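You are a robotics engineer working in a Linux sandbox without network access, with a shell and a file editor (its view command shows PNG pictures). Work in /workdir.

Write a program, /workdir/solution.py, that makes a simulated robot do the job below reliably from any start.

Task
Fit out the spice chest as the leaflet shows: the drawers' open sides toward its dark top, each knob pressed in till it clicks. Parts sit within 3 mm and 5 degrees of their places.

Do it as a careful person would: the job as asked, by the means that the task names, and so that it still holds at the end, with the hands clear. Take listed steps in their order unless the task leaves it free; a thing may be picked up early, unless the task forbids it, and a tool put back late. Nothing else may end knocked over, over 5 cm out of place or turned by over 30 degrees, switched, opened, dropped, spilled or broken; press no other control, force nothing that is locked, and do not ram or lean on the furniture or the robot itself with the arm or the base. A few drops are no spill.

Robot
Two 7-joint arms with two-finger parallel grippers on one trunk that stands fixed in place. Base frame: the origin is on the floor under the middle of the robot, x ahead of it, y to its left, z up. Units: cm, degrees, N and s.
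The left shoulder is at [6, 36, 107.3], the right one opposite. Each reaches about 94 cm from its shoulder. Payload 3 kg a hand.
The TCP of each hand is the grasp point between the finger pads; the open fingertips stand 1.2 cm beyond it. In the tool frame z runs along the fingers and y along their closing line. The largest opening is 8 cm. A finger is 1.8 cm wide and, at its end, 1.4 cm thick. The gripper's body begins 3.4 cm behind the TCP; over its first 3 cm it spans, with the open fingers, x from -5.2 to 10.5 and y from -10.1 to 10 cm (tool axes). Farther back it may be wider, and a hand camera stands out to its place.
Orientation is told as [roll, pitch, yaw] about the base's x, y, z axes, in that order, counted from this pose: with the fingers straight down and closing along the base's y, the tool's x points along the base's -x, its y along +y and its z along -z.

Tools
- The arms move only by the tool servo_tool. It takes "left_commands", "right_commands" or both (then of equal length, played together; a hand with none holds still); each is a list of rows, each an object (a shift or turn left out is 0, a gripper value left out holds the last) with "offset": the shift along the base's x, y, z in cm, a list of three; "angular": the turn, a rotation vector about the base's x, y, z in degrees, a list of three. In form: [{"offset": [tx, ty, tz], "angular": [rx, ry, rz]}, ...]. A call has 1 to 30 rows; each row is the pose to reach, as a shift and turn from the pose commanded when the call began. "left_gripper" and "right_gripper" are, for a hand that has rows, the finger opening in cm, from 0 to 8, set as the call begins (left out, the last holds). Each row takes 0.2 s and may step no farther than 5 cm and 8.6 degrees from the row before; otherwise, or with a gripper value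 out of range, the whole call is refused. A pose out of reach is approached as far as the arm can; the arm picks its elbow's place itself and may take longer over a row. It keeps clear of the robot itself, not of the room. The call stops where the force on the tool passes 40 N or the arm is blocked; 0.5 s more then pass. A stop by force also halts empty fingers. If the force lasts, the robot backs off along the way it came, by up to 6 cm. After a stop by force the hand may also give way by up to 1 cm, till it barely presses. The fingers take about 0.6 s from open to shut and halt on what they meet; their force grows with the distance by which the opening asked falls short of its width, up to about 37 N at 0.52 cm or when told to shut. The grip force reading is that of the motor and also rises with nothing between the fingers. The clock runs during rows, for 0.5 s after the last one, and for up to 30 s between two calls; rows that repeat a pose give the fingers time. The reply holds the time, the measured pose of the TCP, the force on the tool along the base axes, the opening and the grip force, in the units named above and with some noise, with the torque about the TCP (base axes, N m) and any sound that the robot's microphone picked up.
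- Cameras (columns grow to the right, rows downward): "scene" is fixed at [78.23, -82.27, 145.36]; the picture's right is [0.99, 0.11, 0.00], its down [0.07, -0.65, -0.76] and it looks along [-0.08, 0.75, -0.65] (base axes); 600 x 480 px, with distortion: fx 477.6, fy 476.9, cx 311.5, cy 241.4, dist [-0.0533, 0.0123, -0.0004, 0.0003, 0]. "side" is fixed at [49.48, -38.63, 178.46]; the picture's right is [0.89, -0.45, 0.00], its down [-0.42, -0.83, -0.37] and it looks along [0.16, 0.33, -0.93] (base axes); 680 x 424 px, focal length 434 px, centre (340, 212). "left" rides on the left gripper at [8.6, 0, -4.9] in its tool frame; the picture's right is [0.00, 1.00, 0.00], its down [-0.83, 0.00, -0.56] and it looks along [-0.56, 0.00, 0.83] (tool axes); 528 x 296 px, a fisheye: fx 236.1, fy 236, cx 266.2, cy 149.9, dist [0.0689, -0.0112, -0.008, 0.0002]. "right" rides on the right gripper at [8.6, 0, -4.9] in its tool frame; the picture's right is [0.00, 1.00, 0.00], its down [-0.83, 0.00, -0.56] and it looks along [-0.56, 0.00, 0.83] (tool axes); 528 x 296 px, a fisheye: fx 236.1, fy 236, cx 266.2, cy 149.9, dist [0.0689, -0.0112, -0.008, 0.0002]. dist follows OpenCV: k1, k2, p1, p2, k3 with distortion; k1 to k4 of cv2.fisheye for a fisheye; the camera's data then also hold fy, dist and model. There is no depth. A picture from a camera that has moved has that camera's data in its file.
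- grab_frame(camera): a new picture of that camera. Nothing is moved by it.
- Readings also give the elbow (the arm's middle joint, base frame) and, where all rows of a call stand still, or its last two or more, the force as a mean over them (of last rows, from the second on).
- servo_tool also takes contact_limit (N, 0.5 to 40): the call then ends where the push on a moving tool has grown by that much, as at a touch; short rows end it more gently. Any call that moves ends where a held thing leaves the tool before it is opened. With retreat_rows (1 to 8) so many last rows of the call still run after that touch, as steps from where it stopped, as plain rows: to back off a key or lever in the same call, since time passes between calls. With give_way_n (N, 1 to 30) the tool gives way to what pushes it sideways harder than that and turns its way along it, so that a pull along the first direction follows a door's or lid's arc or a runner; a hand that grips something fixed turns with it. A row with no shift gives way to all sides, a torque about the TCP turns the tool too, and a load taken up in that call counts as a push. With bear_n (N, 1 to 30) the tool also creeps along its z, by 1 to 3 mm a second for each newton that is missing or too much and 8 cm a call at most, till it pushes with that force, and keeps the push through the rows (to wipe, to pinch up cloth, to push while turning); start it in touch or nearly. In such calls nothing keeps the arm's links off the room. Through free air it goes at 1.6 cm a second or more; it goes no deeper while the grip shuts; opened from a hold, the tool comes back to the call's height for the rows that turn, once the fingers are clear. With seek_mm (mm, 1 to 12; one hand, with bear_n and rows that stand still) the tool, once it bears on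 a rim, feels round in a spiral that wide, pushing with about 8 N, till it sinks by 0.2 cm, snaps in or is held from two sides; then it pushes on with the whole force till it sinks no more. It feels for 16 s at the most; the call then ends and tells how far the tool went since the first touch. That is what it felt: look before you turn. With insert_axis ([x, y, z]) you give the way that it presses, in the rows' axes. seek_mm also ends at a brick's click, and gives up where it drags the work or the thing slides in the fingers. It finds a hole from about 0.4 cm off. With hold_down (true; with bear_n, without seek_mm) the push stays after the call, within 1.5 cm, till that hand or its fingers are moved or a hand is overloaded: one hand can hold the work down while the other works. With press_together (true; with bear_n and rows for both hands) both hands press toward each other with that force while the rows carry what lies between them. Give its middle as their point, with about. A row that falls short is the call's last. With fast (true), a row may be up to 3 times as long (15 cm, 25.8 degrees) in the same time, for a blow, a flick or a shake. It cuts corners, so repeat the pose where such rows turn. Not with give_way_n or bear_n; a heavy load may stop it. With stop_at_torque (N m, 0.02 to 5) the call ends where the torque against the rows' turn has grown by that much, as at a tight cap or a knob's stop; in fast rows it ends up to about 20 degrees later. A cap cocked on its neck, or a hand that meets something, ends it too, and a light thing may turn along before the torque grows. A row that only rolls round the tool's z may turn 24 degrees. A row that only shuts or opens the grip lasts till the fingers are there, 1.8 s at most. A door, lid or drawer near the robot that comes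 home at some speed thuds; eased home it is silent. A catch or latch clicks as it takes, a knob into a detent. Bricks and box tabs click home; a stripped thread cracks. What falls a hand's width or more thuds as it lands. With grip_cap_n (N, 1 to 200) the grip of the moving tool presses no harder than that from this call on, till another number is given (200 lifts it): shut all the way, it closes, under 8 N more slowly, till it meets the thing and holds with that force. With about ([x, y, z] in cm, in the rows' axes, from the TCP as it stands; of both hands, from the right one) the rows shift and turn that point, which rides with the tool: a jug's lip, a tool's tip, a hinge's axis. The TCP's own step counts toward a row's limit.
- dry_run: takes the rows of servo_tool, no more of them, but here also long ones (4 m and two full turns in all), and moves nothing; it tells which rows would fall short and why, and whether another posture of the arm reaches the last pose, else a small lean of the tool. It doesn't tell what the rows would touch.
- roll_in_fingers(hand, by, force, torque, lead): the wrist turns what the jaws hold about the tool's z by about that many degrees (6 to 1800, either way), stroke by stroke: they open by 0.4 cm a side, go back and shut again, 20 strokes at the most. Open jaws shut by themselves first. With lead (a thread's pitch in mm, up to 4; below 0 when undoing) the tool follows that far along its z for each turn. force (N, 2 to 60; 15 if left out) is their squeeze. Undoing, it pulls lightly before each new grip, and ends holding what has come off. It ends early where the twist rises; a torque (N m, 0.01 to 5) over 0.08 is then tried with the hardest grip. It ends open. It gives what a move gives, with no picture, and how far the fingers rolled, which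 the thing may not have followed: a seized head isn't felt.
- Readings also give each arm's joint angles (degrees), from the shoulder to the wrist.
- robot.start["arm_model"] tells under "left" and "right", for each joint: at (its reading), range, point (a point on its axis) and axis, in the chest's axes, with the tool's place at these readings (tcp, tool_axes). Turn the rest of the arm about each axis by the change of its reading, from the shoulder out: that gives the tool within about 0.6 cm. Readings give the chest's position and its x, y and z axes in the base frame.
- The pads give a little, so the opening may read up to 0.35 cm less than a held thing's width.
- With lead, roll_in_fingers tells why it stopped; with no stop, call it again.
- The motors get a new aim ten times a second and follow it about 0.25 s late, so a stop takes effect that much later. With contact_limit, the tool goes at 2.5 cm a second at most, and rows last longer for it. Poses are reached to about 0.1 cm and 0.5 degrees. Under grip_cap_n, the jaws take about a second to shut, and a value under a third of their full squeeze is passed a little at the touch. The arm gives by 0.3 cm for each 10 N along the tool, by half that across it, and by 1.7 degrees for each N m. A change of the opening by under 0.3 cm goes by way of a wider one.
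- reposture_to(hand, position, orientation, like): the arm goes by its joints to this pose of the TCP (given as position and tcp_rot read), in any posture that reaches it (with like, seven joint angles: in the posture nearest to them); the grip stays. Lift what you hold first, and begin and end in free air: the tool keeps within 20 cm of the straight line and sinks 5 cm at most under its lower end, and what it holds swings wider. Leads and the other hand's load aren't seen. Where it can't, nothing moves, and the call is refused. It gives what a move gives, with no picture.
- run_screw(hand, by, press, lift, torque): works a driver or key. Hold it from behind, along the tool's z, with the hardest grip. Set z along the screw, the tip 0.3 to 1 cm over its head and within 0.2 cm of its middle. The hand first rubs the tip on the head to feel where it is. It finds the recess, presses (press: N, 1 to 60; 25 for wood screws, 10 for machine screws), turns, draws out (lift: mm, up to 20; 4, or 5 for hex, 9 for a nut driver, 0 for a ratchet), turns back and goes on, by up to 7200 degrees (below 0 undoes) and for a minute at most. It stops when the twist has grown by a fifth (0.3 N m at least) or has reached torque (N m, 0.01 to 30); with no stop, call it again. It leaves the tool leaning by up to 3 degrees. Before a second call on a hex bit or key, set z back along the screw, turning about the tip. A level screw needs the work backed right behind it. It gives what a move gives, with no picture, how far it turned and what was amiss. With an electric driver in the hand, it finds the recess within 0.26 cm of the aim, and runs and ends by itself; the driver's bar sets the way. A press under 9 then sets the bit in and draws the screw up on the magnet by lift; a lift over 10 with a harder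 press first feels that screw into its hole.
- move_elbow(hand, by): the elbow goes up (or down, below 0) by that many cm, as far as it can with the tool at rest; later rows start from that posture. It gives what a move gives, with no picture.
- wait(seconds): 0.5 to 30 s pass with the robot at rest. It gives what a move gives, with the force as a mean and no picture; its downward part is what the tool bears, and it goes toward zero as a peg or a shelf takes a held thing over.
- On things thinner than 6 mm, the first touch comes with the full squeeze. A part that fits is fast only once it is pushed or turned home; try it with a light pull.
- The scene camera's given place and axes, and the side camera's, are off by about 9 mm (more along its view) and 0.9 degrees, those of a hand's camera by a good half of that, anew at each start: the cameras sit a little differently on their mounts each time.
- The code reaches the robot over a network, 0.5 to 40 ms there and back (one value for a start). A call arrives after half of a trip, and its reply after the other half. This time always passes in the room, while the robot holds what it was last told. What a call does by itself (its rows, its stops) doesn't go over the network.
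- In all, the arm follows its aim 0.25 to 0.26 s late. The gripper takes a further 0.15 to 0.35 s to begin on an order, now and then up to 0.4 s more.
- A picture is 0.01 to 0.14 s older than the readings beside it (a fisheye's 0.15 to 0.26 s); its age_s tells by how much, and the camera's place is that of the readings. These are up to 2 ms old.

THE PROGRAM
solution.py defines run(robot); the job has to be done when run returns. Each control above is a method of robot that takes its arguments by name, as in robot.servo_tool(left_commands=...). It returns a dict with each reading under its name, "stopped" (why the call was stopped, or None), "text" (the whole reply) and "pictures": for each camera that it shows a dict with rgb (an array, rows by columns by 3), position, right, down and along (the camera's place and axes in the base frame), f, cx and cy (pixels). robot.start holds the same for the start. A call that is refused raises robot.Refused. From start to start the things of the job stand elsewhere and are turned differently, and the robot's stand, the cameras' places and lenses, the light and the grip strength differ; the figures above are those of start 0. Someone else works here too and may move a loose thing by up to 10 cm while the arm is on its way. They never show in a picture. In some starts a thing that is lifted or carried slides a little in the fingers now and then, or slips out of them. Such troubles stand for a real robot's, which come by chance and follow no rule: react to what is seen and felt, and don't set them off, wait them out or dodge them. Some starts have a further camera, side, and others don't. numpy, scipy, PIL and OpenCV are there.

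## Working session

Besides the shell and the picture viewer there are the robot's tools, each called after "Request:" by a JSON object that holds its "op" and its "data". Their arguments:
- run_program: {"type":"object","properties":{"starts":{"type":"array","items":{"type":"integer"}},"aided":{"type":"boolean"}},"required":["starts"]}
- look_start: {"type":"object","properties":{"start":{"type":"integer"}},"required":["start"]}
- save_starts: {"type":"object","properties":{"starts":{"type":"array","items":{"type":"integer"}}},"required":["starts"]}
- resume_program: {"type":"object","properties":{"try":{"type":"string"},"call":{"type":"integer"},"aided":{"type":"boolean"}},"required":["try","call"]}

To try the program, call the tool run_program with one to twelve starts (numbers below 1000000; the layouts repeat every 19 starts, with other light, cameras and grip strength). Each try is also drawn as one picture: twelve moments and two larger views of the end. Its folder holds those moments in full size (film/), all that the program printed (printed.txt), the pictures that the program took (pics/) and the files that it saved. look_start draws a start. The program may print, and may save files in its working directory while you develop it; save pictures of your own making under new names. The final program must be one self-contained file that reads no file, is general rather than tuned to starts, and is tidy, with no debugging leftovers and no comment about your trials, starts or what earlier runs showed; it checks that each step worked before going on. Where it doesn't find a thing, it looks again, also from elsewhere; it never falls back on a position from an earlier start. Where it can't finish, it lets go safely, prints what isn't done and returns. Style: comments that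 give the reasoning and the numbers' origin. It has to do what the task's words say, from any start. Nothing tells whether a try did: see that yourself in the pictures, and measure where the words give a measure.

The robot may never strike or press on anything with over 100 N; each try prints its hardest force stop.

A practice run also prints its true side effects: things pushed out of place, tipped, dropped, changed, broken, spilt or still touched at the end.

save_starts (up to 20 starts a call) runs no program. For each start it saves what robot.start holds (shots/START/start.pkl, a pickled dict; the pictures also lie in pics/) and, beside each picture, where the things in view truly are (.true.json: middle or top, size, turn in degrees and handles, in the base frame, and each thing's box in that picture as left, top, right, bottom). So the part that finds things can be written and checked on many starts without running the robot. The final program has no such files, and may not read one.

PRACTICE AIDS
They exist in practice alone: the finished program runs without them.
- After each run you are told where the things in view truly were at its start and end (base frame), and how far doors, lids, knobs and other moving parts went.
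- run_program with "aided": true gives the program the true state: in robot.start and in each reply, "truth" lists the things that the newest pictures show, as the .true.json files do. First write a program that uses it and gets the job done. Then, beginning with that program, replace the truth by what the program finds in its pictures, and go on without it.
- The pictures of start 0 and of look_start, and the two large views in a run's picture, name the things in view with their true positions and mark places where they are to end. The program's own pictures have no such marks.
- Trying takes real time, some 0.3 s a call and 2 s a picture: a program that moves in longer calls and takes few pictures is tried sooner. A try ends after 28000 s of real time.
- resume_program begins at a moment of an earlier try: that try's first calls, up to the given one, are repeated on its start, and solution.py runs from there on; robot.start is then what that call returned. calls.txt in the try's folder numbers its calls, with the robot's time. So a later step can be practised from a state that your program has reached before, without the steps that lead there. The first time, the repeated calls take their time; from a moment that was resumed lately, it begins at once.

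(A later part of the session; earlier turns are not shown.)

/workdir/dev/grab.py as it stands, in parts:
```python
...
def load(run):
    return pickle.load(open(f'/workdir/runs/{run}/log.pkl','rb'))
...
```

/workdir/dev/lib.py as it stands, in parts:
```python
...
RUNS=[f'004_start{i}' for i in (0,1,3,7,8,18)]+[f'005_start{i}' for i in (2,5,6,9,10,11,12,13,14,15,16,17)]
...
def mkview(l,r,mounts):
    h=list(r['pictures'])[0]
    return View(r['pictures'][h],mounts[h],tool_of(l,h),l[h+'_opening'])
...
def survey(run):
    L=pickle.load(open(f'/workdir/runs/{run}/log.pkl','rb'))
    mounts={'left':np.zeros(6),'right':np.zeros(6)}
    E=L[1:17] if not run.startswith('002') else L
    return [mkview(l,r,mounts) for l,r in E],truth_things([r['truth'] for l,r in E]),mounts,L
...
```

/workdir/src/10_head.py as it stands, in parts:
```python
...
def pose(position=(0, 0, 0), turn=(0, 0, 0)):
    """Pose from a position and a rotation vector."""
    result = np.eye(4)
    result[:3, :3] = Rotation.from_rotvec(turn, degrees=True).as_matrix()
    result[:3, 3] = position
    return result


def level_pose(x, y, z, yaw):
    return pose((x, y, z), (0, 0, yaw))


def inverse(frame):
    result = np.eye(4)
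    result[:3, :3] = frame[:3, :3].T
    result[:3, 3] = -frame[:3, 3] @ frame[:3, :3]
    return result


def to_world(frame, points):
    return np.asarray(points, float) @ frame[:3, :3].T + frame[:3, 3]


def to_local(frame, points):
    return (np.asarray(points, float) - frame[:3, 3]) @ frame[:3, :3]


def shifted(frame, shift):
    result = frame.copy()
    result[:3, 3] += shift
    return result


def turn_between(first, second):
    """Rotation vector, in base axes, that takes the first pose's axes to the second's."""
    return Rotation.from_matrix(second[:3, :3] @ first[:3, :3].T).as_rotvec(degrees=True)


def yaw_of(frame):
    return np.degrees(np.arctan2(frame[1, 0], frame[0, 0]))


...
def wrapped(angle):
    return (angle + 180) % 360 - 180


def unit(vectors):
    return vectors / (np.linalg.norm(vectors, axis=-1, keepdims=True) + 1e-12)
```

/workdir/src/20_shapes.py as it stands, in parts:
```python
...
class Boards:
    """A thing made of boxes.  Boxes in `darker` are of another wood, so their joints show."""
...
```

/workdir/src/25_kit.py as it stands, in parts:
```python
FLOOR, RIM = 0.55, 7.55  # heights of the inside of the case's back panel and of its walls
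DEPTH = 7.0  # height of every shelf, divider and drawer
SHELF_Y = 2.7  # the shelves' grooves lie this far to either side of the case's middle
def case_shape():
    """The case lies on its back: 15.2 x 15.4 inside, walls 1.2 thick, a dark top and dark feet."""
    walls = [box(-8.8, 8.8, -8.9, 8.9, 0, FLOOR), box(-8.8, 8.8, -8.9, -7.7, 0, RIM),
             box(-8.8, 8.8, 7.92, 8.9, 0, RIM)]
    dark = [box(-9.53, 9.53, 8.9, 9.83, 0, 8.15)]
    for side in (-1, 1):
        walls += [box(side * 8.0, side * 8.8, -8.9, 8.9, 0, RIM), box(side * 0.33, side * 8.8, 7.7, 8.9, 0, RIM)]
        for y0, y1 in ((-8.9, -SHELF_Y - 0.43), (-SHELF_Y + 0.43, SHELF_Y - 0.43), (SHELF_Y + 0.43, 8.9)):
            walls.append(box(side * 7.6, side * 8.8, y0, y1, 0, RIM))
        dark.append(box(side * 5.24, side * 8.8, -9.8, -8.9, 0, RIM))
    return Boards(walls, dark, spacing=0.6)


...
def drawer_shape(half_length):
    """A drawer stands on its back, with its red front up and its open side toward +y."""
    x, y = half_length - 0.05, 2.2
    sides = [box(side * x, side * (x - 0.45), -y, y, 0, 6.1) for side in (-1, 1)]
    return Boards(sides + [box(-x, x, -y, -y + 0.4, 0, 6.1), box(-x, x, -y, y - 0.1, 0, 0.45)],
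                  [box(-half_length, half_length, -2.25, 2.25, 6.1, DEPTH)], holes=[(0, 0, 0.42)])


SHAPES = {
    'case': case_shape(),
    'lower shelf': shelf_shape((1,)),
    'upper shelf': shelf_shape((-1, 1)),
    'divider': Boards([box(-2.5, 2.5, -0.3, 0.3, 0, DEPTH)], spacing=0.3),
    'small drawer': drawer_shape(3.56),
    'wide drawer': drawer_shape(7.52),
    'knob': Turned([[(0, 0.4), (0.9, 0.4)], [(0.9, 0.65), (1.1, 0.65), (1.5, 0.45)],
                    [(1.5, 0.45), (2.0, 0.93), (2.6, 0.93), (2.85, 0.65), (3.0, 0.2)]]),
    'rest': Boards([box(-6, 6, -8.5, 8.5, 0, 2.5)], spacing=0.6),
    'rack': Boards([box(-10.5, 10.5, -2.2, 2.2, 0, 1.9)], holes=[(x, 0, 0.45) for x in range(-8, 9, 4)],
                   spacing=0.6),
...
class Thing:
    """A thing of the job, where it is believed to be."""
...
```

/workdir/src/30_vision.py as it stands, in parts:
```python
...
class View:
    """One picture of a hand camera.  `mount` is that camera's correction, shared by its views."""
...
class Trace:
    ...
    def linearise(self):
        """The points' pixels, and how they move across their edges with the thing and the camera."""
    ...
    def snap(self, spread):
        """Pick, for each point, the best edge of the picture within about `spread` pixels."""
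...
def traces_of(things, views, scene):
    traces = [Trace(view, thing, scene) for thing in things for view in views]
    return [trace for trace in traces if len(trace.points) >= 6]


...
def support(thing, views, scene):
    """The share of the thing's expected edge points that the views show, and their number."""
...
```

View /workdir/tmp/a.png

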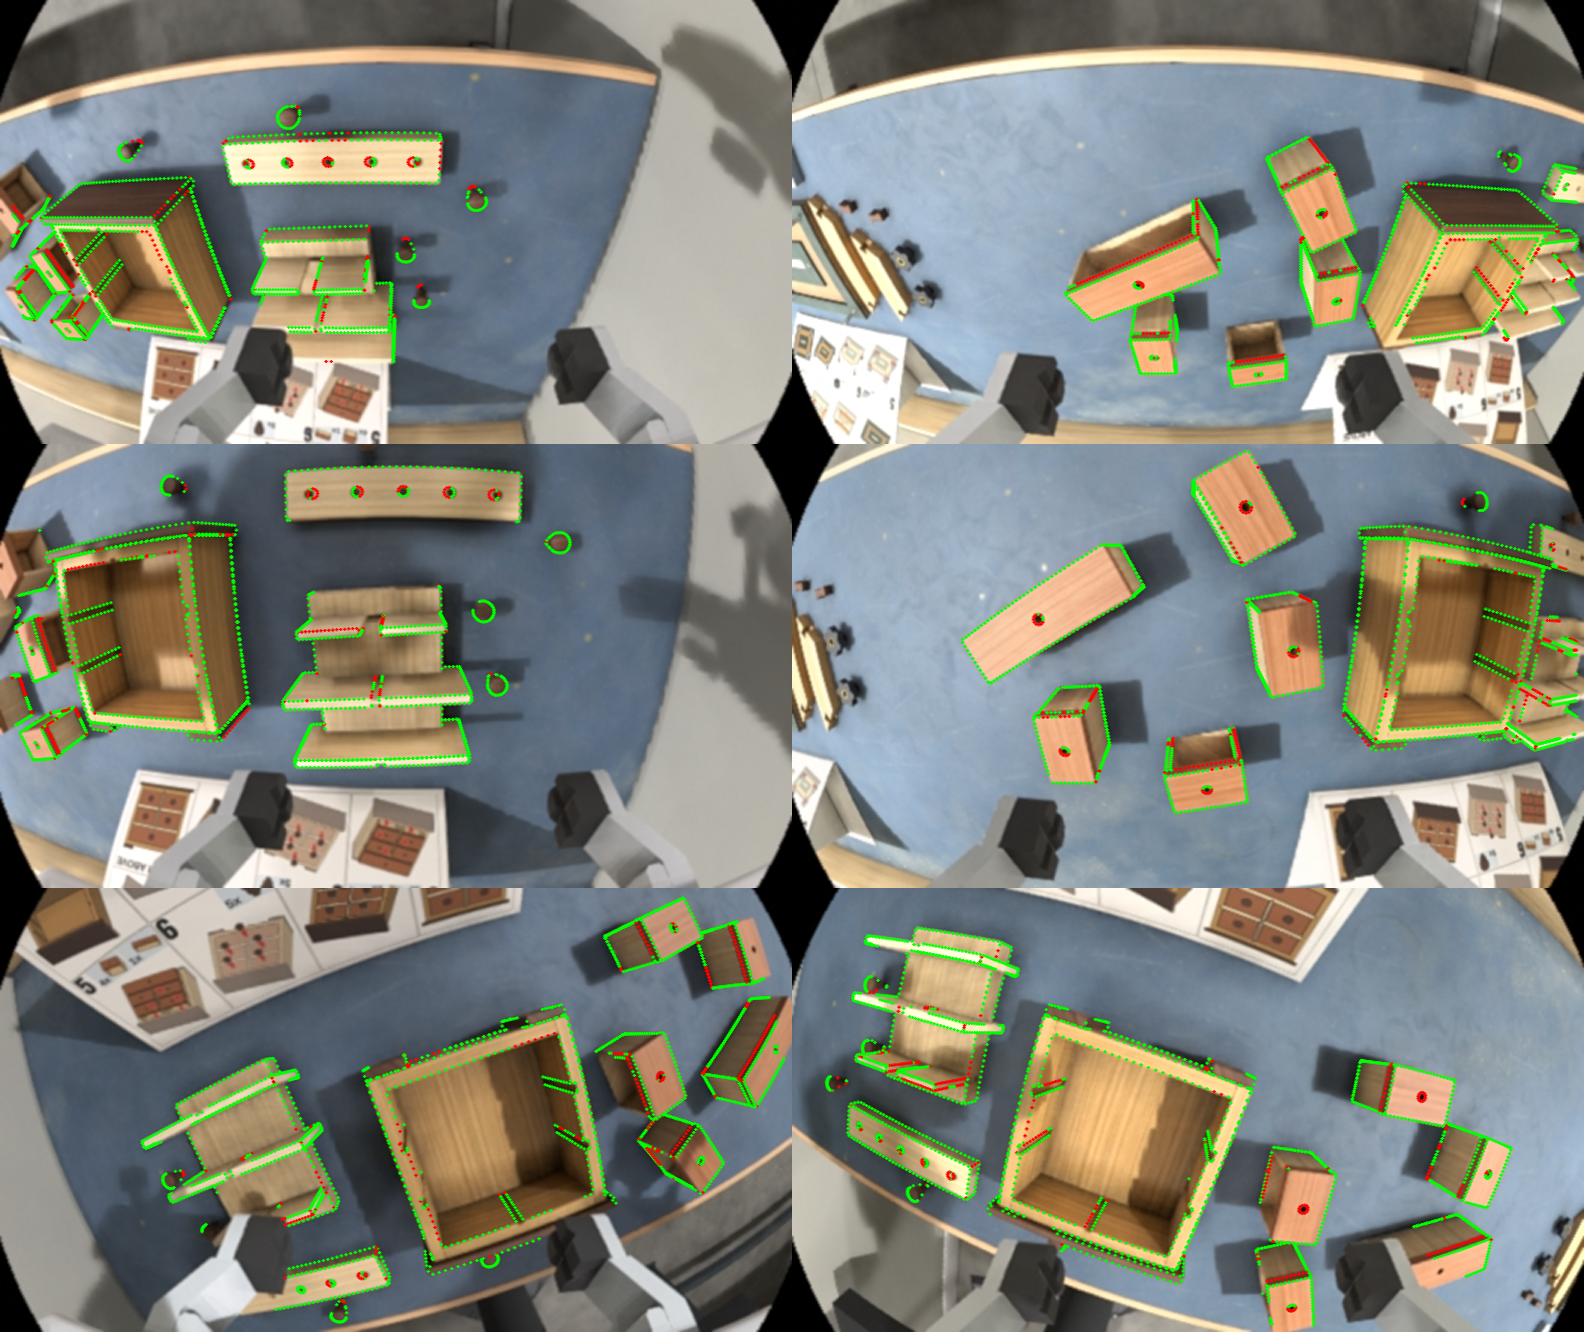

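```bash
cd /workdir && python3 - <<'EOF'
import sys; sys.path.insert(0,'dev')
from lib import *
import json
allt={}
for s in range(19):
    ls=[]
    for f in glob.glob(f'shots/{s}/pics/*.true.json'):
        d=json.load(open(f)); ls.append(d if isinstance(d,list) else d['things'])
    for run in RUNS:
        if run.endswith(f'start{s}'):
            L=pickle.load(open(f'runs/{run}/log.pkl','rb')); ls+=[r['truth'] for l,r in L[1:17]]
    th=truth_things(ls); allt[s]=[t.t for t in th]
    f=lambda k:' '.join('(%.0f,%.0f,%.0f)'%(*t.pose[:2,3],yaw_of(t.pose)) for t in th if t.kind==k)
    g=lambda k:' '.join('(%.0f,%.0f)'%(*t.pose[:2,3],) for t in th if t.kind==k)
    print(s,'C',f('case'),'R',f('rest'),'K',f('rack'),'W',f('wide drawer'),'S',f('small drawer'),'k',g('knob'))
pickle.dump(allt,open('dev/layouts.pkl','wb'))
EOF
cat > src/50_arm.py <<'EOF'
# ---------------------------------------------------------------------------------------------
# Arms
# ---------------------------------------------------------------------------------------------
DOWNWARD = pose(turn=(0, 180, 0))  # the tool at roll, pitch and yaw 0
ROW_SHIFT, ROW_TURN = 4.6, 8.0  # a little under what servo_tool allows for one row
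# Turn of the tool about its own axis, counted from the direction in which the arm reaches out,
# that the last joint allows (less a margin).
YAW_RANGE = {'left': (-200, 110), 'right': (-110, 200)}
SHOULDER = {'left': np.array([6, 36, 107.3]), 'right': np.array([6, -36, 107.3])}


def tool_pose(position, yaw, lean=(0, 0)):
    """Fingers down, turned by `yaw`, then leant by a rotation vector about the base's x and y."""
    return pose(position, (*lean, 0)) @ pose(turn=(0, 0, yaw)) @ DOWNWARD


def tool_angles(side, tool):
    """The lean and yaw of tool_pose(), with the yaw unwound to the turn that this arm would make."""
    up = -tool[:3, 2]
    lean = unit(np.array([-up[1], up[0]])) * np.degrees(np.arccos(np.clip(up[2], -1, 1)))
    yaw = yaw_of(pose(turn=(*-lean, 0)) @ tool @ DOWNWARD)
    outward = tool[:3, 3] - SHOULDER[side]
    middle = np.degrees(np.arctan2(outward[1], outward[0])) + np.mean(YAW_RANGE[side])
    return np.r_[lean, middle + wrapped(yaw - middle)]


class Hand:
    """One arm: its last readings, the pose that it was last told, and what it holds."""

    def __init__(self, robot, side):
        self.robot, self.side = robot, side
        self.mount = np.zeros(6)
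        self.read(robot.start)
        self.aim = self.tool.copy()

    def read(self, reply):
        self.reply = reply
        self.tool = np.eye(4)
        self.tool[:3, :3] = Rotation.from_euler('xyz', reply[self.side + '_tcp_rot'], degrees=True).as_matrix()
        self.tool[:3, 3] = reply[self.side + '_position']
        self.tool = self.tool @ DOWNWARD
        self.force = np.array(reply[self.side + '_force'], float)
        self.opening = reply[self.side + '_opening']

    def play(self, poses, opening=None, **options):
        """Send poses as rows.  Returns why the arm stopped early, or None."""
        for start in range(0, len(poses), 30):
            part = poses[start:start + 30]
            options[self.side + '_commands'] = [
                {'offset': (row[:3, 3] - self.aim[:3, 3]).tolist(), 'angular': turn_between(self.aim, row).tolist()}
                for row in part]
            if opening is not None:
                options[self.side + '_gripper'] = float(opening)
            self.read(self.robot.servo_tool(**options))
            self.aim = part[-1].copy()
            if self.reply['stopped'] or 'bear_n' in options:
                self.aim = self.tool.copy()
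            if self.reply['stopped']:
                return self.reply['stopped']
        return None

    def route(self, stops, pace=1.0):
        """Rows from the present aim through the stops, easing in and out of each leg."""
        rows, here = [], self.aim
        for stop in stops:
            first, last = (np.r_[frame[:3, 3], tool_angles(self.side, frame)] for frame in (here, stop))
            change = last - first
            turn = np.linalg.norm(change[3:5]) + abs(change[5])
            count = int(np.ceil(max(np.linalg.norm(change[:3]) / ROW_SHIFT, turn / ROW_TURN, 1e-3) / pace))
            shares = [1] if count == 1 else (np.arange(count + 1) + 0.5).clip(0, count) / count
            for share in shares:
                state = first + share * change
                rows.append(tool_pose(state[:3], state[5], state[3:5]))
            here = stop
        return rows

    def move(self, *stops, pace=1.0, rest=0, **options):
        rows = self.route(stops, pace)
        return self.play(rows + rows[-1:] * rest, **options)

    def settle(self, target, tries=3, within=0.04):
        """The joints stick a little; aim off by what is still missing until the tool is there."""
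        for _ in range(tries):
            shift, turn = target[:3, 3] - self.tool[:3, 3], turn_between(self.tool, target)
            if np.linalg.norm(shift[:2]) < within and np.linalg.norm(turn) < 5 * within:
                break
            aim = shifted(self.aim, shift)
            aim[:3, :3] = pose(turn=turn)[:3, :3] @ aim[:3, :3]
            if self.move(aim):
                break

    def set_opening(self, opening, **options):
        return self.play([self.aim], opening=opening, **options)

    def wait(self, seconds):
        self.read(self.robot.wait(seconds=seconds))

    def look(self):
        picture = self.robot.grab_frame(camera=self.side)['pictures'][self.side]
        return View(picture, self.mount, self.tool, self.opening)


EOF
cat > dev/dbg.py <<'EOF'
# ---- development helpers
import pickle, time
np.set_printoptions(precision=2,suppress=True,linewidth=200)
LOG=open('log.txt','w')
def log(*a): print(*a,file=LOG,flush=True)
KIND={'spice chest case':'case','one-groove shelf':'lower shelf','two-groove shelf':'upper shelf','divider':'divider','small drawer':'small drawer','wide drawer':'wide drawer','drawer knob':'knob','knob rack':'rack','shelf rest':'rest'}
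def truth_things(L):
    out=[]
    for t in L:
        if t['name'] in KIND:
            x=Thing(KIND[t['name']],level_pose(*t['centre'][:2],t['foot_top_z'][0],t['yaw'])); out.append(x)
    return out
class Spy:
    def __init__(s,r): s.r=r; s.start=r.start; s.Refused=r.Refused; s.last=r.start; s.pics=[]; s.n=0
    def __getattr__(s,name):
        def f(**k):
            out=getattr(s.r,name)(**k); s.n+=1
            if name=='grab_frame':
                s.pics.append(({a:b for a,b in s.last.items() if a!='pictures'},dict(out))); log(f'#{s.n} pic {len(s.pics)-1}',k['camera'])
            elif name=='dry_run': log(f'#{s.n} dry',out['text'][:300])
            else:
                s.last=out
                hs=[h for h in('left','right') if h+'_commands' in k or k.get('hand')==h] or ['left','right']
                ex=[l for l in out['text'].split('\n') if not l.startswith(('left_','right_','chest','time','left joints','right joints'))]
                for h in hs:
                    log(f"#{s.n} {out['time']:.1f} {name[:5]} {h[0]} n{len(k.get(h+'_commands',[]))}",{a:b for a,b in k.items() if 'commands' not in a} or '',np.array(out[h+'_position']),np.array(out[h+'_tcp_rot']),'F',np.array(out[h+'_force']),'T',np.array(out[h+'_torque']),'o',out[h+'_opening'],out[h+'_gripper_force'],ex or '')
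            return out
        return f
    def save(s): pickle.dump(s.pics,open('log.pkl','wb'))
EOF
cat > dev/x1.py <<'EOF'
def run(robot):
    r=Spy(robot); L=Hand(r,'left'); R=Hand(r,'right')
    th=truth_things(robot.start['truth']); c=[t for t in th if t.kind=='case'][0]
    for h,o,sg in ((L,R,1),(R,L,-1)):
        o.move(tool_pose((45,-sg*42,104),0))
        for yaw,dx,dy,z,lean in ((0,-3,0,92,(0,0)),(-90,0,3,92,(0,0)),(-180,3,0,92,(0,0)),(-180,3,0,92,(0,-20)),(-90,0,0,97,(20,0)),(0,-3,0,92,(0,0)),(60,0,0,90,(0,0)),(0,-3,0,92,(0,0))):
            h.move(tool_pose((c.pose[0,3]+dx,c.pose[1,3]+sg*dy,z),sg*yaw,(sg*lean[0],lean[1])))
            h.look(); h.wait(1.0); h.look()
        h.move(tool_pose((45,sg*42,104),0))
    R.move(tool_pose((95,-40,95),0)); R.move(shifted(R.aim,(-10,0,0)))
    r.save()
EOF
cat > mk.sh <<'EOF'
#!/bin/bash
# mk.sh experiment.py : build a development solution
cd /workdir; cat src/*.py dev/dbg.py "$@" > solution.py; python3 -m pyflakes solution.py 2>/dev/null | head; python3 -c "import ast;ast.parse(open('solution.py').read())"
EOF
chmod +x mk.sh; ./mk.sh dev/x1.py
```

```text
0 C (80,-10,95) R (76,23,-90) K (63,20,-90) W (60,-34,73) S (61,-18,1) (82,-45,-171) (60,-1,84) (77,-29,60) k (78,6) (85,34) (57,21) (71,5) (86,12)
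1 C (77,-1,140) R (79,22,-90) K (63,26,-90) W (65,-34,91) S (61,-21,171) (77,-21,107) (80,-34,46) (90,-26,-59) k (58,24) (68,16) (65,42) (68,26) (73,35)
2 C (75,-0,90) R (83,24,-94) K (63,26,-90) W (58,-14,86) S (72,-42,115) (72,-26,-42) (81,-16,133) (83,-27,164) k (76,13) (55,30) (82,36) (74,35) (68,42)
3 C (83,10,87) R (84,34,-94) K (68,36,-90) W (67,-25,-84) S (90,-30,-47) (78,-25,-163) (88,-13,157) (75,-13,-13) k (69,15) (83,46) (78,46) (64,12) (64,18)
4 C (68,-7,93) R  K (63,20,-90) W (62,-34,-73) S (77,-25,120) (79,-40,92) (83,-3,90) (88,-38,22) k (83,39) (56,21) (64,37) (58,29) (73,9)
5 C (75,-0,90) R (80,23,-87) K (63,26,-90) W (73,-38,118) S (65,-22,31) (76,-18,12) (89,-24,102) (85,-38,-176) k (81,35) (61,3) (74,33) (67,40) (58,22)
6 C (77,2,93) R (77,28,-91) K (63,26,-90) W (62,-22,-124) S (81,-13,-156) (82,-44,143) (76,-28,-146) (89,-25,-127) k (59,2) (60,9) (58,23) (60,44) (55,12)
7 C (73,2,-9) R (83,30,-67) K (63,26,-90) W (63,-36,-143) S (67,-16,-79) (58,-19,-108) (81,-28,88) (92,-40,-83) k (70,39) (63,46) (67,33) (92,18) (55,18)
8 C (72,-4,108) R (81,21,-94) K (61,22,-95) W (62,-33,-114) S (83,-24,-93) (74,-44,-136) (90,-29,-93) (77,-34,-149) k (57,36) (70,34) (55,8) (90,6) (66,24)
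9 C (74,4,93) R (77,39,-106) K (63,36,-90) W (85,-18,99) S (57,7,112) (70,-13,-5) (69,-25,70) (83,-36,-142) k (64,49) (59,14) (75,27) (54,21) (65,53)
10 C (74,2,7) R (80,36,-80) K (63,36,-90) W (58,-15,-90) S (80,-30,-154) (69,-16,107) (66,-31,144) (94,-21,136) k (58,41) (90,16) (68,20) (78,48) (73,48)
11 C (65,1,77) R (84,27,-100) K (63,26,-90) W (71,-29,6) S (83,-44,144) (68,-40,41) (71,-18,-102) (87,-30,-36) k (75,41) (57,19) (66,41) (71,29) (67,17)
12 C (74,4,80) R (81,33,-121) K (63,30,-90) W (70,-37,-90) S (77,-19,85) (62,-14,37) (87,-13,-112) (94,-30,168) k (89,13) (60,1) (70,49) (55,30) (78,19)
13 C (76,-6,90) R (78,25,-87) K (63,26,-90) W (62,-21,-90) S (70,9,171) (79,-42,-91) (77,-23,176) (92,-34,-160) k (57,28) (57,2) (84,37) (77,9) (60,12)
14 C (69,-3,88) R (82,25,-86) K (63,26,-90) W (71,-20,164) S (67,-30,73) (86,-8,-21) (77,-42,66) (96,-30,115) k (76,43) (61,10) (56,17) (74,15) (83,39)
15 C (79,3,178) R (81,28,-105) K (63,26,-90) W (61,-31,-73) S (75,-26,99) (66,-14,78) (84,-19,70) (75,-47,-6) k (61,12) (57,-9) (89,16) (65,-5) (64,1)
16 C (80,-9,-3) R (79,20,-90) K (63,20,-90) W (63,-37,-100) S (65,-15,-85) (89,-42,-48) (75,-38,-104) (76,-25,-20) k (66,5) (71,5) (59,34) (93,30) (81,9)
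17 C (76,2,92) R (83,28,-95) K (63,26,-90) W (63,-24,-96) S (76,-14,132) (66,-38,-167) (74,-32,-86) (89,-29,-112) k (67,40) (57,36) (62,7) (59,42) (60,-9)
18 C (79,10,-119) R (78,38,-92) K (63,36,-90) W (60,16,-98) S (73,-26,-75) (86,-25,-71) (84,-9,-16) (67,-8,176) k (68,27) (91,30) (57,31) (56,35) (56,46)
```

Request:
{"op": "run_program", "data": {"starts": [4,14], "aided": true}}

```text
start 4: the program ran to its end; ended at 85 s after 70 calls; force stops 0; side effects: none; picture: runs/006_start4/film.png
truly, at the start (base frame, cm): spice chest case middle [67.5, -6.9, 78.1], turned 93.0 degrees; one-groove shelf middle [89.4, 22.8, 78.2], turned -95.0 degrees; two-groove shelf middle [83.5, 23.3, 78.2], turned -95.0 degrees; divider middle [77.8, 27.1, 78.2], turned -95.0 degrees; divider middle [77.2, 20.6, 78.2], turned -95.0 degrees; wide drawer middle [61.6, -34.5, 77.5], turned -73.0 degrees; small drawer middle [77.4, -25.1, 77.5], turned 120.0 degrees; small drawer middle [79.2, -40.5, 77.5], turned 92.0 degrees; small drawer middle [82.7, -2.8, 77.5], turned 90.0 degrees; small drawer middle [88.4, -38.1, 77.5], turned 22.0 degrees; drawer knob middle [82.6, 39.0, 75.5], turned 5.0 degrees; drawer knob middle [56.5, 20.6, 75.5], turned -56.0 degrees; drawer knob middle [64.4, 37.3, 75.5], turned 39.0 degrees; drawer knob middle [57.5, 28.9, 75.5], turned -22.0 degrees; drawer knob middle [72.8, 9.4, 75.5], turned 115.0 degrees; knob rack middle [63.0, 20.5, 74.9], turned -90.0 degrees
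truly, at the end (base frame, cm): spice chest case middle [67.5, -6.9, 78.1], turned 93.0 degrees; one-groove shelf middle [89.4, 22.8, 78.2], turned -95.0 degrees; two-groove shelf middle [83.5, 23.3, 78.2], turned -95.0 degrees; divider middle [77.8, 27.1, 78.2], turned -95.0 degrees; divider middle [77.2, 20.6, 78.2], turned -95.0 degrees; wide drawer middle [61.6, -34.5, 77.5], turned -73.0 degrees; small drawer middle [77.4, -25.1, 77.5], turned 120.0 degrees; small drawer middle [79.2, -40.5, 77.5], turned 92.0 degrees; small drawer middle [82.7, -2.8, 77.5], turned 90.0 degrees; small drawer middle [88.4, -38.1, 77.5], turned 22.0 degrees; drawer knob middle [82.6, 39.0, 75.5], turned 5.0 degrees; drawer knob middle [56.5, 20.6, 75.5], turned -56.0 degrees; drawer knob middle [64.4, 37.3, 75.5], turned 39.0 degrees; drawer knob middle [57.5, 28.9, 75.5], turned -22.0 degrees; drawer knob middle [72.8, 9.4, 75.5], turned 115.0 degrees; knob rack middle [63.0, 20.5, 74.9], turned -90.0 degrees

start 14: the program ran to its end; ended at 82 s after 70 calls; force stops 0; side effects: none; picture: runs/006_start14/film.png
truly, at the start (base frame, cm): spice chest case middle [69.3, -3.1, 78.1], turned 88.0 degrees; one-groove shelf middle [87.4, 25.7, 78.2], turned -86.0 degrees; two-groove shelf middle [81.5, 25.3, 78.2], turned -86.0 degrees; divider middle [75.3, 28.2, 78.2], turned -86.0 degrees; divider middle [75.7, 21.6, 78.2], turned -86.0 degrees; wide drawer middle [70.7, -20.4, 77.5], turned 164.0 degrees; small drawer middle [67.4, -30.5, 77.5], turned 73.0 degrees; small drawer middle [86.1, -7.7, 77.5], turned -21.0 degrees; small drawer middle [77.2, -41.5, 77.5], turned 66.0 degrees; small drawer middle [95.8, -29.6, 77.5], turned 115.0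 degrees; drawer knob middle [76.4, 43.4, 75.5], turned -154.0 degrees; drawer knob middle [61.1, 9.9, 75.5], turned -80.0 degrees; drawer knob middle [56.1, 17.2, 75.5], turned 102.0 degrees; drawer knob middle [74.0, 15.2, 75.5], turned 32.0 degrees; drawer knob middle [83.3, 38.9, 75.5], turned 22.0 degrees; knob rack middle [63.0, 25.5, 74.9], turned -90.0 degrees
truly, at the end (base frame, cm): spice chest case middle [69.3, -3.1, 78.1], turned 88.0 degrees; one-groove shelf middle [87.4, 25.7, 78.2], turned -86.0 degrees; two-groove shelf middle [81.5, 25.3, 78.2], turned -86.0 degrees; divider middle [75.3, 28.2, 78.2], turned -86.0 degrees; divider middle [75.7, 21.6, 78.2], turned -86.0 degrees; wide drawer middle [70.7, -20.4, 77.5], turned 164.0 degrees; small drawer middle [67.4, -30.5, 77.5], turned 73.0 degrees; small drawer middle [86.1, -7.7, 77.5], turned -21.0 degrees; small drawer middle [77.2, -41.5, 77.5], turned 66.0 degrees; small drawer middle [95.8, -29.6, 77.5], turned 115.0 degrees; drawer knob middle [76.4, 43.4, 75.5], turned -154.0 degrees; drawer knob middle [61.1, 9.9, 75.5], turned -80.0 degrees; drawer knob middle [56.1, 17.2, 75.5], turned 102.0 degrees; drawer knob middle [74.0, 15.2, 75.5], turned 32.0 degrees; drawer knob middle [83.3, 38.9, 75.5], turned 22.0 degrees; knob rack middle [63.0, 25.5, 74.9], turned -90.0 degrees
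```

```bash
cd /workdir && head -14 runs/006_start4/log.txt | cut -c1-200; tail -2 runs/006_start4/log.txt; python3 - <<'EOF'
import re
s=open('src/25_kit.py').read()
old=s[s.index("    walls = [box(-8.8, 8.8, -8.9, 8.9, 0, FLOOR)"):s.index("    return Boards(walls, dark, spacing=0.6)")]
new='''    walls = [box(-8.8, 8.8, -8.9, 8.9, 0, FLOOR), box(-7.6, 7.6, -8.9, -7.7, FLOOR, RIM),
             box(-0.33, 0.33, 7.92, 8.9, FLOOR, RIM)]
    dark = [box(-9.53, 9.53, 8.9, 9.83, 0, 8.15)]
    for side in (-1, 1):
        walls += [box(side * 8.0, side * 8.8, -8.9, 8.9, FLOOR, RIM), box(side * 0.33, side * 7.6, 7.7, 8.9, FLOOR, RIM)]
        for y0, y1 in ((-8.9, -SHELF_Y - 0.43), (-SHELF_Y + 0.43, SHELF_Y - 0.43), (SHELF_Y + 0.43, 8.9)):
            walls.append(box(side * 7.6, side * 8.0, y0, y1, FLOOR, RIM))
        dark.append(box(side * 5.24, side * 8.8, -9.8, -8.9, 0, RIM))
'''
open('src/25_kit.py','w').write(s.replace(old,new))
EOF
cat > dev/t2.py <<'EOF'
from lib import *
import lib
for run in sys.argv[1:]:
  L=pickle.load(open(f'/workdir/runs/{run}/log.pkl','rb'))
  for ph in (0,1):
    mounts={'left':np.zeros(6),'right':np.zeros(6)}
    vs=[mkview(l,r,mounts) for l,r in L[ph::2]]; th=truth_things([r['truth'] for l,r in L])
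    c=[t for t in th if t.kind=='case'][0]; p0=c.pose.copy()
    lib.SHAKE[:]=[.02]*3+[.03]*3
    fit({c:SLIDES},vs,th,(8,6,5,4,3,2,1.2),True)
    lib.SHAKE[:]=[.1]*3+[.1]*3
    fit({c:SLIDES},vs,th,(2,1.2,1),True)
    print(run,ph,mounts,c.pose[:3,3]-p0[:3,3],yaw_of(c.pose)-yaw_of(p0))
    for v in vs:
        q=c.middle; d=to_world(v.pose,to_local(v.stated@pose(v.mount[:3],v.mount[3:]),q))-q
        print('  ',d,turn_between(v.stated@pose(v.mount[:3],v.mount[3:]),v.pose),np.round(support(c,[v],th),2))
EOF
cd dev; python3 t2.py 006_start4
```

```text
#1 2.0 servo r n7  [ 45.08 -42.1  103.98] [0.1 0.  0. ] F [ 0.5 -0.1 -0.3] T [ 0.    0.01 -0.02] o 8.0 0.0 
#2 4.5 servo l n9  [64.63 -6.99 92.09] [0.1 0.1 0. ] F [0.3 0.4 0.7] T [ 0.01 -0.01 -0.01] o 7.99 0.0 
#3 pic 0 left
#4 6.0 wait l n0 {'seconds': 1.0} [64.63 -6.97 92.1 ] [0. 0. 0.] F [ 0.1 -0.7  0.2] T [ 0.02  0.05 -0.01] o 7.99 0.1 
#4 6.0 wait r n0 {'seconds': 1.0} [ 45.08 -42.08 103.98] [0. 0. 0.] F [ 1.1 -0.3  0. ] T [ 0.04  0.04 -0.01] o 8.0 0.0 
#5 pic 1 left
#6 9.2 servo l n13  [67.48 -3.92 92.08] [  0.1   0.2 -90.2] F [ 0.1 -0.3  0.1] T [-0.02  0.02  0.  ] o 7.99 0.1 
#7 pic 2 left
#8 10.8 wait l n0 {'seconds': 1.0} [67.45 -3.92 92.07] [  0.1   0.2 -90. ] F [-0.2  0.   0.5] T [-0.02 -0.02  0.01] o 7.99 0.1 
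#8 10.8 wait r n0 {'seconds': 1.0} [ 45.08 -42.09 103.98] [0. 0. 0.] F [0.2 0.2 0.3] T [ 0.01 -0.01 -0.05] o 8.0 0.1 
#9 pic 3 left
#10 14.0 servo l n13  [70.54 -6.93 91.99] [  0.    0.1 179.9] F [ 1.1 -0.1  0. ] T [ 0.02  0.01 -0.01] o 7.99 0.1 
#11 pic 4 left
#12 15.6 wait l n0 {'seconds': 1.0} [70.55 -6.88 92.02] [  0.    0.1 179.9] F [-0.1  0.3 -0.1] T [-0.01  0.02  0.02] o 7.99 0.0 
#69 83.1 servo r n13  [ 85.89 -40.46  96.5 ] [0.  0.  0.1] F [-0.8 -0.6  0.4] T [ 0.02 -0.01 -0.04] o 8.0 0.2 ['right hand out of reach, approached as far as the arm can: row 11 (row 11: the arm is stretched; short by 3.1 cm and 0.0 degrees)']
#70 84.5 servo r n4  [ 75.86 -40.42  96.63] [ 0.  -0.1  0.1] F [ 0.2 -0.7 -0.1] T [ 0.   -0.02 -0.02] o 8.0 0.0 
006_start4 0 {'left': array([-0.373, -0.047, -0.313,  0.357,  0.516,  0.129]), 'right': array([ 0.105, -0.173,  0.629, -0.404,  0.382, -0.025])} [-0.012  0.029  0.   ] 0.057980442858323045
   [-0.034 -0.012 -0.023] [ 0.02   0.039 -0.079] [  0.82 567.  ]
   [-0.019  0.027  0.002] [-0.061  0.01   0.072] [  0.9 549. ]
   [0.068 0.019 0.028] [-0.035 -0.01   0.002] [  0.84 667.  ]
   [-0.109 -0.029 -0.062] [-0.025  0.023 -0.043] [  0.86 528.  ]
   [ 0.052 -0.074  0.061] [-0.042  0.003  0.037] [  0.9 531. ]
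   [-0.023  0.005 -0.039] [-0.004  0.032  0.021] [  0.8 573. ]
   [-0.003 -0.036  0.027] [-0.05   0.004 -0.057] [  0.81 506.  ]
   [ 0.004 -0.028 -0.043] [-0.028  0.01   0.043] [  0.82 563.  ]
   [-0.034 -0.02  -0.069] [-0.046  0.047  0.017] [  0.86 542.  ]
   [ 0.023 -0.063 -0.006] [-0.027  0.016 -0.179] [  0.84 539.  ]
   [-0.022 -0.059 -0.053] [-0.04   0.035  0.126] [  0.87 647.  ]
   [-0.027  0.03   0.021] [-0.057  0.043 -0.04 ] [  0.88 529.  ]
   [0.085 0.036 0.062] [ 0.008 -0.041  0.058] [  0.88 513.  ]
   [0.03  0.053 0.026] [-0.01  -0.036  0.108] [  0.84 535.  ]
   [ 0.028 -0.035 -0.036] [0.016 0.027 0.078] [  0.88 467.  ]
   [-0.02   0.039  0.023] [ 0.017  0.009 -0.165] [  0.85 537.  ]
006_start4 1 {'left': array([-0.333, -0.051, -0.315,  0.363,  0.406,  0.301]), 'right': array([ 0.1  , -0.18 ,  0.627, -0.379,  0.387, -0.012])} [-0.036  0.027  0.   ] -0.05121810679035832
   [-0.023 -0.032  0.006] [-0.01   0.004 -0.018] [  0.82 567.  ]
   [ 0.021 -0.014  0.009] [-0.059 -0.006  0.059] [  0.91 547.  ]
   [-0.001 -0.029 -0.022] [-0.054  0.012 -0.019] [  0.85 666.  ]
   [-0.017 -0.017 -0.025] [-0.036 -0.008  0.007] [  0.87 521.  ]
   [ 0.003 -0.042  0.024] [-0.009  0.019  0.016] [  0.89 528.  ]
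   [-0.012 -0.022 -0.   ] [-0.011  0.004 -0.024] [  0.81 571.  ]
   [-0.027 -0.047  0.019] [-0.059  0.018 -0.014] [  0.82 506.  ]
   [ 0.008 -0.024 -0.02 ] [-0.018  0.016 -0.013] [  0.81 563.  ]
   [0.019 0.003 0.003] [-0.013 -0.025 -0.024] [  0.86 545.  ]
   [-0.002 -0.012  0.007] [-0.015 -0.003  0.007] [  0.84 537.  ]
   [-0.013  0.014 -0.027] [-0.039  0.028 -0.   ] [  0.85 649.  ]
   [ 0.013  0.025 -0.005] [-0.017  0.001  0.003] [  0.89 557.  ]
   [-0.004 -0.006 -0.002] [-0.027 -0.001  0.016] [  0.87 512.  ]
   [ 0.032  0.016 -0.004] [-0.002 -0.009 -0.018] [  0.85 537.  ]
   [-0.002  0.035  0.012] [0.014 0.017 0.04 ] [  0.88 478.  ]
   [ 0.005  0.006 -0.001] [-0.014 -0.012 -0.022] [  0.84 540.  ]
```

```bash
cd /workdir && cat > dev/dims.py <<'EOF'
from lib import *
import lib, collections
lib.SHAKE[:]=[.05]*3+[.06]*3
CACHE='/workdir/tmp/dimscache.pkl'
rows=collections.defaultdict(list)
for run in sys.argv[1:]:
    if run.startswith('006'):
        L=pickle.load(open(f'/workdir/runs/{run}/log.pkl','rb')); mounts={'left':np.zeros(6),'right':np.zeros(6)}
        vs=[mkview(l,r,mounts) for l,r in L[1::2]]; th=truth_things([r['truth'] for l,r in L])
    else: vs,th,mounts,L=survey(run)
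    fit({t:SLIDES for t in th if t.kind in('case','wide drawer')},vs,th,(8,6,4,3,2),True)
    fit({t:SLIDES if t.kind!='knob' else SLIDES*[1,1,1,1,1,1e-3] for t in th},vs,th,(3,2,1.2,1),True)
    for tr in traces_of(th,vs,th):
        if np.linalg.norm(tr.view.eye-tr.thing.middle)>33: continue
        tr.snap(2.0); _,J,_=tr.linearise()
        for p,j,o,w in zip(tr.points,J,tr.offset,tr.weight):
            if w>0.3: rows[tr.thing.kind].append((p,j[:3],o,w))
for kind,R in rows.items():
    sh=SHAPES[kind]; keys={}; A=[]
    for p,j,o,w in R:
        a={}
        if kind=='knob':
            r=np.hypot(*p[:2]); k=('r',round(p[2]*5)/5); a[k]=(j[:2]@p[:2])/max(r,1e-6)
            if p[2]>2.65: a={('ztop',0):j[2]}
        else:
            for ax in range(3):
                if np.abs(sh.boxes[:,:,ax]-p[ax]).min()<1e-6:
                    sym=ax==0 or (ax==1 and kind in('divider','upper shelf','rack','rest'))
                    a[('xyz'[ax],round(abs(p[ax]) if sym else p[ax],3))]=j[ax]*(np.sign(p[ax]) if sym else 1)
            if len(a)==1 and abs(p[1])<0.5 and abs(p[2]-sh.high[2])<1e-6 and ('drawer' in kind or kind=='rack'):
                pitch=3.9; n=np.round(p[0]/pitch) ; c=np.array([p[0]-n*pitch,p[1]])
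                a[('hole',0)]=j[:2]@unit(c); a[('hy',0)]=j[1]
                if kind=='rack': a[('pitch',0)]=j[0]*n
        for k in a: keys.setdefault(k,len(keys))
        A.append(a)
    M=np.zeros((len(R),len(keys)))
    for i,a in enumerate(A):
        for k,v in a.items(): M[i,keys[k]]=v
    o=np.array([r[2] for r in R]); w0=np.array([r[3] for r in R]); x=np.zeros(len(keys))
    for tol in (3,2,1,.7,.5,.5):
        w=w0/(1+((o-M@x)/tol)**2); N=M.T@(M*w[:,None])+np.eye(len(x))*10; x=np.linalg.solve(N,M.T@(w*o))
    print(kind,len(R),' '.join(f'{k[0]}{k[1]:g}:{x[i]:+.3f}({(M[:,i]!=0).sum()})' for k,i in sorted(keys.items())))
EOF
cd dev; sed -i 's/holes=\[(x, 0, 0.45) for x in range(-8, 9, 4)\]/holes=[(3.9 * k, 0, 0.4) for k in range(-2, 3)]/; s/holes=\[(0, 0, 0.42)\]/holes=[(0, 0, 0.38)]/; s/6\.1/5.95/g' ../src/25_kit.py; python3 dims.py 002_start4 006_start4 006_start14 005_start5 005_start2 004_start0 005_start9
```

```text
case 25762 x0.33:-0.013(708) x5.24:+0.024(608) x7.6:-0.014(7146) x8:-0.049(1853) x8.8:+0.007(3921) x9.53:+0.011(880) y-9.8:-0.012(1171) y-8.9:+0.001(2598) y-7.7:+0.030(2824) y-3.13:+0.030(1337) y-2.27:-0.015(1077) y2.27:+0.018(1248) y3.13:-0.015(1199) y7.7:-0.013(2762) y7.92:+0.011(320) y8.9:+0.015(2099) y9.83:-0.016(2274) z0:+0.001(1072) z0.55:+0.026(3089) z7.55:+0.024(10875) z8.15:+0.022(2463)
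lower shelf 1638 x0.33:+0.051(91) x7.95:-0.010(517) y-0.4:-0.011(1057) y0.18:-0.026(3) y0.4:+0.011(507) z0:+0.080(83) z7:+0.001(1018)
upper shelf 1764 x0.33:+0.030(273) x7.95:-0.012(520) y0.18:-0.032(9) y0.4:+0.011(1632) z0:+0.042(105) z7:-0.006(989)
divider 1951 x2.5:+0.026(1155) y0.3:-0.004(1852) z0:-0.102(26) z7:-0.025(869)
wide drawer 5510 hole0:-0.075(252) hy0:+0.000(252) x7.02:-0.023(45) x7.47:-0.003(1248) x7.52:-0.006(586) y-2.25:-0.027(1334) y-2.2:-0.027(1899) y2.1:+0.169(201) y2.2:+0.007(230) y2.25:+0.010(882) z0:+0.211(1409) z0.45:-0.062(82) z5.95:-0.079(690) z7:-0.005(2162)
small drawer 10240 hole0:-0.051(740) hy0:+0.004(740) x3.06:+0.004(513) x3.51:+0.037(3481) x3.56:+0.016(2076) y-2.25:-0.019(1288) y-2.2:-0.040(2395) y2.1:+0.187(302) y2.2:+0.023(1321) y2.25:+0.015(1527) z0:+0.207(1695) z0.45:-0.020(152) z5.95:-0.137(1164) z7:-0.005(3826)
knob 2718 r0:-0.113(297) r0.2:-0.048(9) r0.4:-0.053(7) r0.6:-0.044(6) r0.8:-0.007(139) r1:-0.015(28) r1.2:-0.035(39) r1.4:-0.033(4) r1.6:-0.025(6) r1.8:-0.033(8) r2:-0.029(587) r2.2:-0.013(105) r2.4:-0.010(100) r2.6:-0.003(1275) ztop0:+0.031(108)
rack 1200 hole0:-0.097(324) hy0:+0.012(324) pitch0:+0.245(270) x10.5:+0.036(155) y2.2:+0.047(771) z0:+0.032(241) z1.9:-0.009(909)
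rest 289 x6:+0.017(140) y8.5:+0.004(183) z0:+0.046(63) z2.5:-0.004(192)
```

```bash
cd /workdir && python3 - <<'EOF'
s=open('src/25_kit.py').read()
old=s[s.index("    x, y = half_length - 0.05, 2.2"):s.index("SHAPES = {")]
new='''    x, y, foot, front = half_length - 0.02, 2.23, 0.2, 5.8  # the back's edges are bevelled by `foot`
    sides = [box(side * x, side * (x - 0.48), -y, y, foot, front) for side in (-1, 1)]
    return Boards(sides + [box(-x, x, -y, -y + 0.4, foot, front), box(-x, x, -y, y, foot, 0.45)],
                  [box(-half_length, half_length, -2.26, 2.26, front, DEPTH)], holes=[(0, 0, 0.32)])


'''
s=s.replace(old,new).replace('drawer_shape(3.56)','drawer_shape(3.57)').replace('(3.9 * k, 0, 0.4)','(4.2 * k, 0, 0.32)').replace('FLOOR, RIM = 0.55, 7.55','FLOOR, RIM = 0.58, 7.58')
s=s.replace('[[(0, 0.4), (0.9, 0.4)], [(0.9, 0.65), (1.1, 0.65), (1.5, 0.45)],','[[(0, 0.3), (0.9, 0.33)], [(0.9, 0.64), (1.1, 0.63), (1.5, 0.42)],').replace('[(1.5, 0.45), (2.0, 0.93), (2.6, 0.93)','[(1.5, 0.42), (2.0, 0.91), (2.6, 0.92)')
open('src/25_kit.py','w').write(s)
s=open('src/50_arm.py').read()
s=s.replace("if self.reply['stopped'] or 'bear_n' in options:","if self.reply['stopped'] or 'bear_n' in options or 'out of reach' in self.reply['text']:")
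open('src/50_arm.py','w').write(s)
EOF
cat > dev/xlib.py <<'EOF'
HELD=np.array([0.3,0.05,0.3,0.3,3,0.3])
def snap(h):
    h.wait(0.6); return h.look()
def calib(h,c,th):
    sg=1 if h.side=='left' else -1; vs=[]
    for yaw,dx,dy,z,lean in ((0,-3,0,94,(0,0)),(-90,0,3,94,(0,0)),(-180,0,0,94,(0,-15))):
        h.move(tool_pose((c.pose[0,3]+dx,c.pose[1,3]+sg*dy,z),sg*yaw,(sg*lean[0],lean[1])),rest=3); vs.append(h.look())
    fit({c:SLIDES},vs,th,(8,6,4,3,2,1.2,1),True); log('mount',h.mount,c.pose[:3,3],yaw_of(c.pose))
def okyaw(h,T):
    o=T[:3,3]-SHOULDER[h.side]; a=tool_angles(h.side,T)[2]-np.degrees(np.arctan2(o[1],o[0])); lo,hi=YAW_RANGE[h.side]; return min(a-lo,hi-a)
def pick(h,t,th,target,depth=0.4,op=3.0,dx=0):
    gs=[tool_pose((dx,0,t.shape.high[2]-depth),y) for y in((0,180) if t.kind!='knob' else range(0,360,30))]
    g=max(gs,key=lambda g:min(okyaw(h,t.pose@g),okyaw(h,target@g)))
    h.move(shifted(t.pose@g,(0,0,10)),opening=op,rest=3); v=h.look()
    fit({t:SLIDES if t.kind!='knob' else SLIDES*[1,1,1,1,1,1e-3]},[v],th)
    h.move(shifted(t.pose@g,(0,0,2.5))); h.settle(shifted(t.pose@g,(0,0,2.5)),within=0.06); h.move(shifted(h.aim,(0,0,-2.5)),contact_limit=8)
    h.set_opening(0); h.wait(.5); h.grip=inverse(h.tool)@t.pose; h.move(shifted(h.aim,(0,0,3)),pace=0.3); h.move(shifted(h.aim,(0,0,10)),pace=.6)
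def gauge(h,t,th,c=None,extra=[]):
    v=snap(h); t.pose=h.tool@h.grip; p0=t.pose.copy()
    fr={t:HELD}
    if c is not None: fr[c]=SLIDES
    d=fit(fr,[v]+extra,th,(5,3,2,1.2,1)); e=inverse(p0)@t.pose
    log('gauge',e[:3,3],turn_between(np.eye(4),e),'sd',d[t],support(t,[v],th),c and (c.pose[:2,3],yaw_of(c.pose),d[c][[0,1,5]]))
    h.grip=inverse(h.tool)@t.pose
def trial(h,t,c,th,slot,off,seek=True):
    def goal(z): return c.pose@slot@pose((off[0],off[1],z),(0,0,off[2]))@inverse(h.grip)
    h.move(goal(8.5)); gauge(h,t,th,c)
    h.move(goal(7.3),pace=.3); h.settle(goal(7.3))
    def where(tag):
        e=inverse(c.pose@slot)@h.tool@h.grip; log('   ',tag,e[:3,3],turn_between(np.eye(4),e),'F',h.force@c.pose[:3,:3])
        return e[2,3]
    where('TRIAL %s %s'%(t.kind,off))
    st=h.move(shifted(h.aim,(0,0,-1.5)),contact_limit=5); z=where('down')
    if z>6.3 and seek:
        h.play([h.aim],bear_n=8,seek_mm=3); z=where('seek')
    return z
SLOT={'lower shelf':pose((0,-2.7,FLOOR)),'upper shelf':pose((0,2.7,FLOOR))}
EOF
cat > dev/x2.py <<'EOF'
def run(robot):
    r=Spy(robot); L=Hand(r,'left'); R=Hand(r,'right')
    try:
        # hand shape
        L.move(tool_pose((55,8,100),0))
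        R.move(tool_pose((55,-18,100),-90,(50,0)))
        for op in (8,4,0.8):
            L.set_opening(op)
            for yaw in ((0,45,90,-90,-135,-180) if op!=4 else (0,-180)):
                L.move(tool_pose((55,8,100),yaw),rest=3); R.look()
        L.move(tool_pose((55,20,100),0),opening=8)
        R.move(tool_pose((45,-42,104),0))
        th=truth_things(robot.start['truth']); K=lambda k:[t for t in th if t.kind==k]
        c=K('case')[0]; calib(L,c,th)
        t=K('lower shelf')[0]; slot=SLOT[t.kind]
        pick(L,t,th,c.pose@slot)
        L.move(shifted(c.pose@slot@inverse(L.grip),(0,0,12)))
        for off in ((0,0,0),(0,0.05,0),(0,0.1,0),(0,-0.2,0),(0.1,0,0),(0.2,0,0),(0,0,0.5),(0,0,1),(0.15,0.15,1),(0,0,0)):
            z=trial(L,t,c,th,slot,off)
        if z<6.8:
            L.move(shifted(L.aim,(0,0,-z-0.3)),contact_limit=12); L.set_opening(2.5); L.move(shifted(L.aim,(0,0,12))); snap(L)
    finally: r.save()
EOF
./mk.sh dev/xlib.py dev/x2.py
```

```text
(no output)
```

Request:
{"op": "run_program", "data": {"starts": [9], "aided": true}}

```text
start 9: the program ran to its end; ended at 273 s after 144 calls; force stops 0; side effects: none; picture: runs/007_start9/film.png
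truly, at the start (base frame, cm): spice chest case middle [74.3, 4.1, 78.1], turned 93.0 degrees; one-groove shelf middle [82.8, 37.2, 78.2], turned -106.0 degrees; two-groove shelf middle [77.1, 38.9, 78.2], turned -106.0 degrees; divider middle [72.2, 43.7, 78.2], turned -106.0 degrees; divider middle [70.4, 37.4, 78.2], turned -106.0 degrees; wide drawer middle [85.4, -17.7, 77.5], turned 99.0 degrees; small drawer middle [56.7, 7.0, 77.5], turned 112.0 degrees; small drawer middle [70.1, -13.0, 77.5], turned -5.0 degrees; small drawer middle [69.0, -24.6, 77.5], turned 70.0 degrees; small drawer middle [83.3, -35.9, 77.5], turned -142.0 degrees; drawer knob middle [63.6, 48.8, 75.5], turned 178.0 degrees; drawer knob middle [59.0, 14.3, 75.5], turned 113.0 degrees; drawer knob middle [75.1, 26.9, 75.5], turned -54.0 degrees; drawer knob middle [54.4, 20.6, 75.5], turned -167.0 degrees; drawer knob middle [65.4, 52.6, 75.5], turned -170.0 degrees; knob rack middle [63.0, 35.5, 74.9], turned -90.0 degrees
truly, at the end (base frame, cm): spice chest case middle [72.8, 2.8, 78.1], turned 93.0 degrees; one-groove shelf middle [75.5, 2.9, 78.1], turned 93.0 degrees; two-groove shelf middle [77.1, 38.8, 78.2], turned -106.0 degrees; divider middle [72.2, 43.7, 78.2], turned -106.0 degrees; divider middle [70.4, 37.3, 78.2], turned -106.0 degrees; wide drawer middle [85.4, -17.7, 77.5], turned 99.0 degrees; small drawer middle [56.7, 7.0, 77.5], turned 112.0 degrees; small drawer middle [70.1, -13.0, 77.5], turned -5.0 degrees; small drawer middle [69.0, -24.6, 77.5], turned 70.0 degrees; small drawer middle [83.3, -35.9, 77.5], turned -142.0 degrees; drawer knob middle [63.6, 48.8, 75.5], turned 178.0 degrees; drawer knob middle [59.0, 14.3, 75.5], turned 113.0 degrees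; drawer knob middle [75.1, 26.9, 75.5], turned -54.0 degrees; drawer knob middle [54.4, 20.6, 75.5], turned -167.0 degrees; drawer knob middle [65.4, 52.6, 75.5], turned -170.0 degrees; leaflet middle [109.8, 10.2, 87.3], turned -85.0 degrees
```

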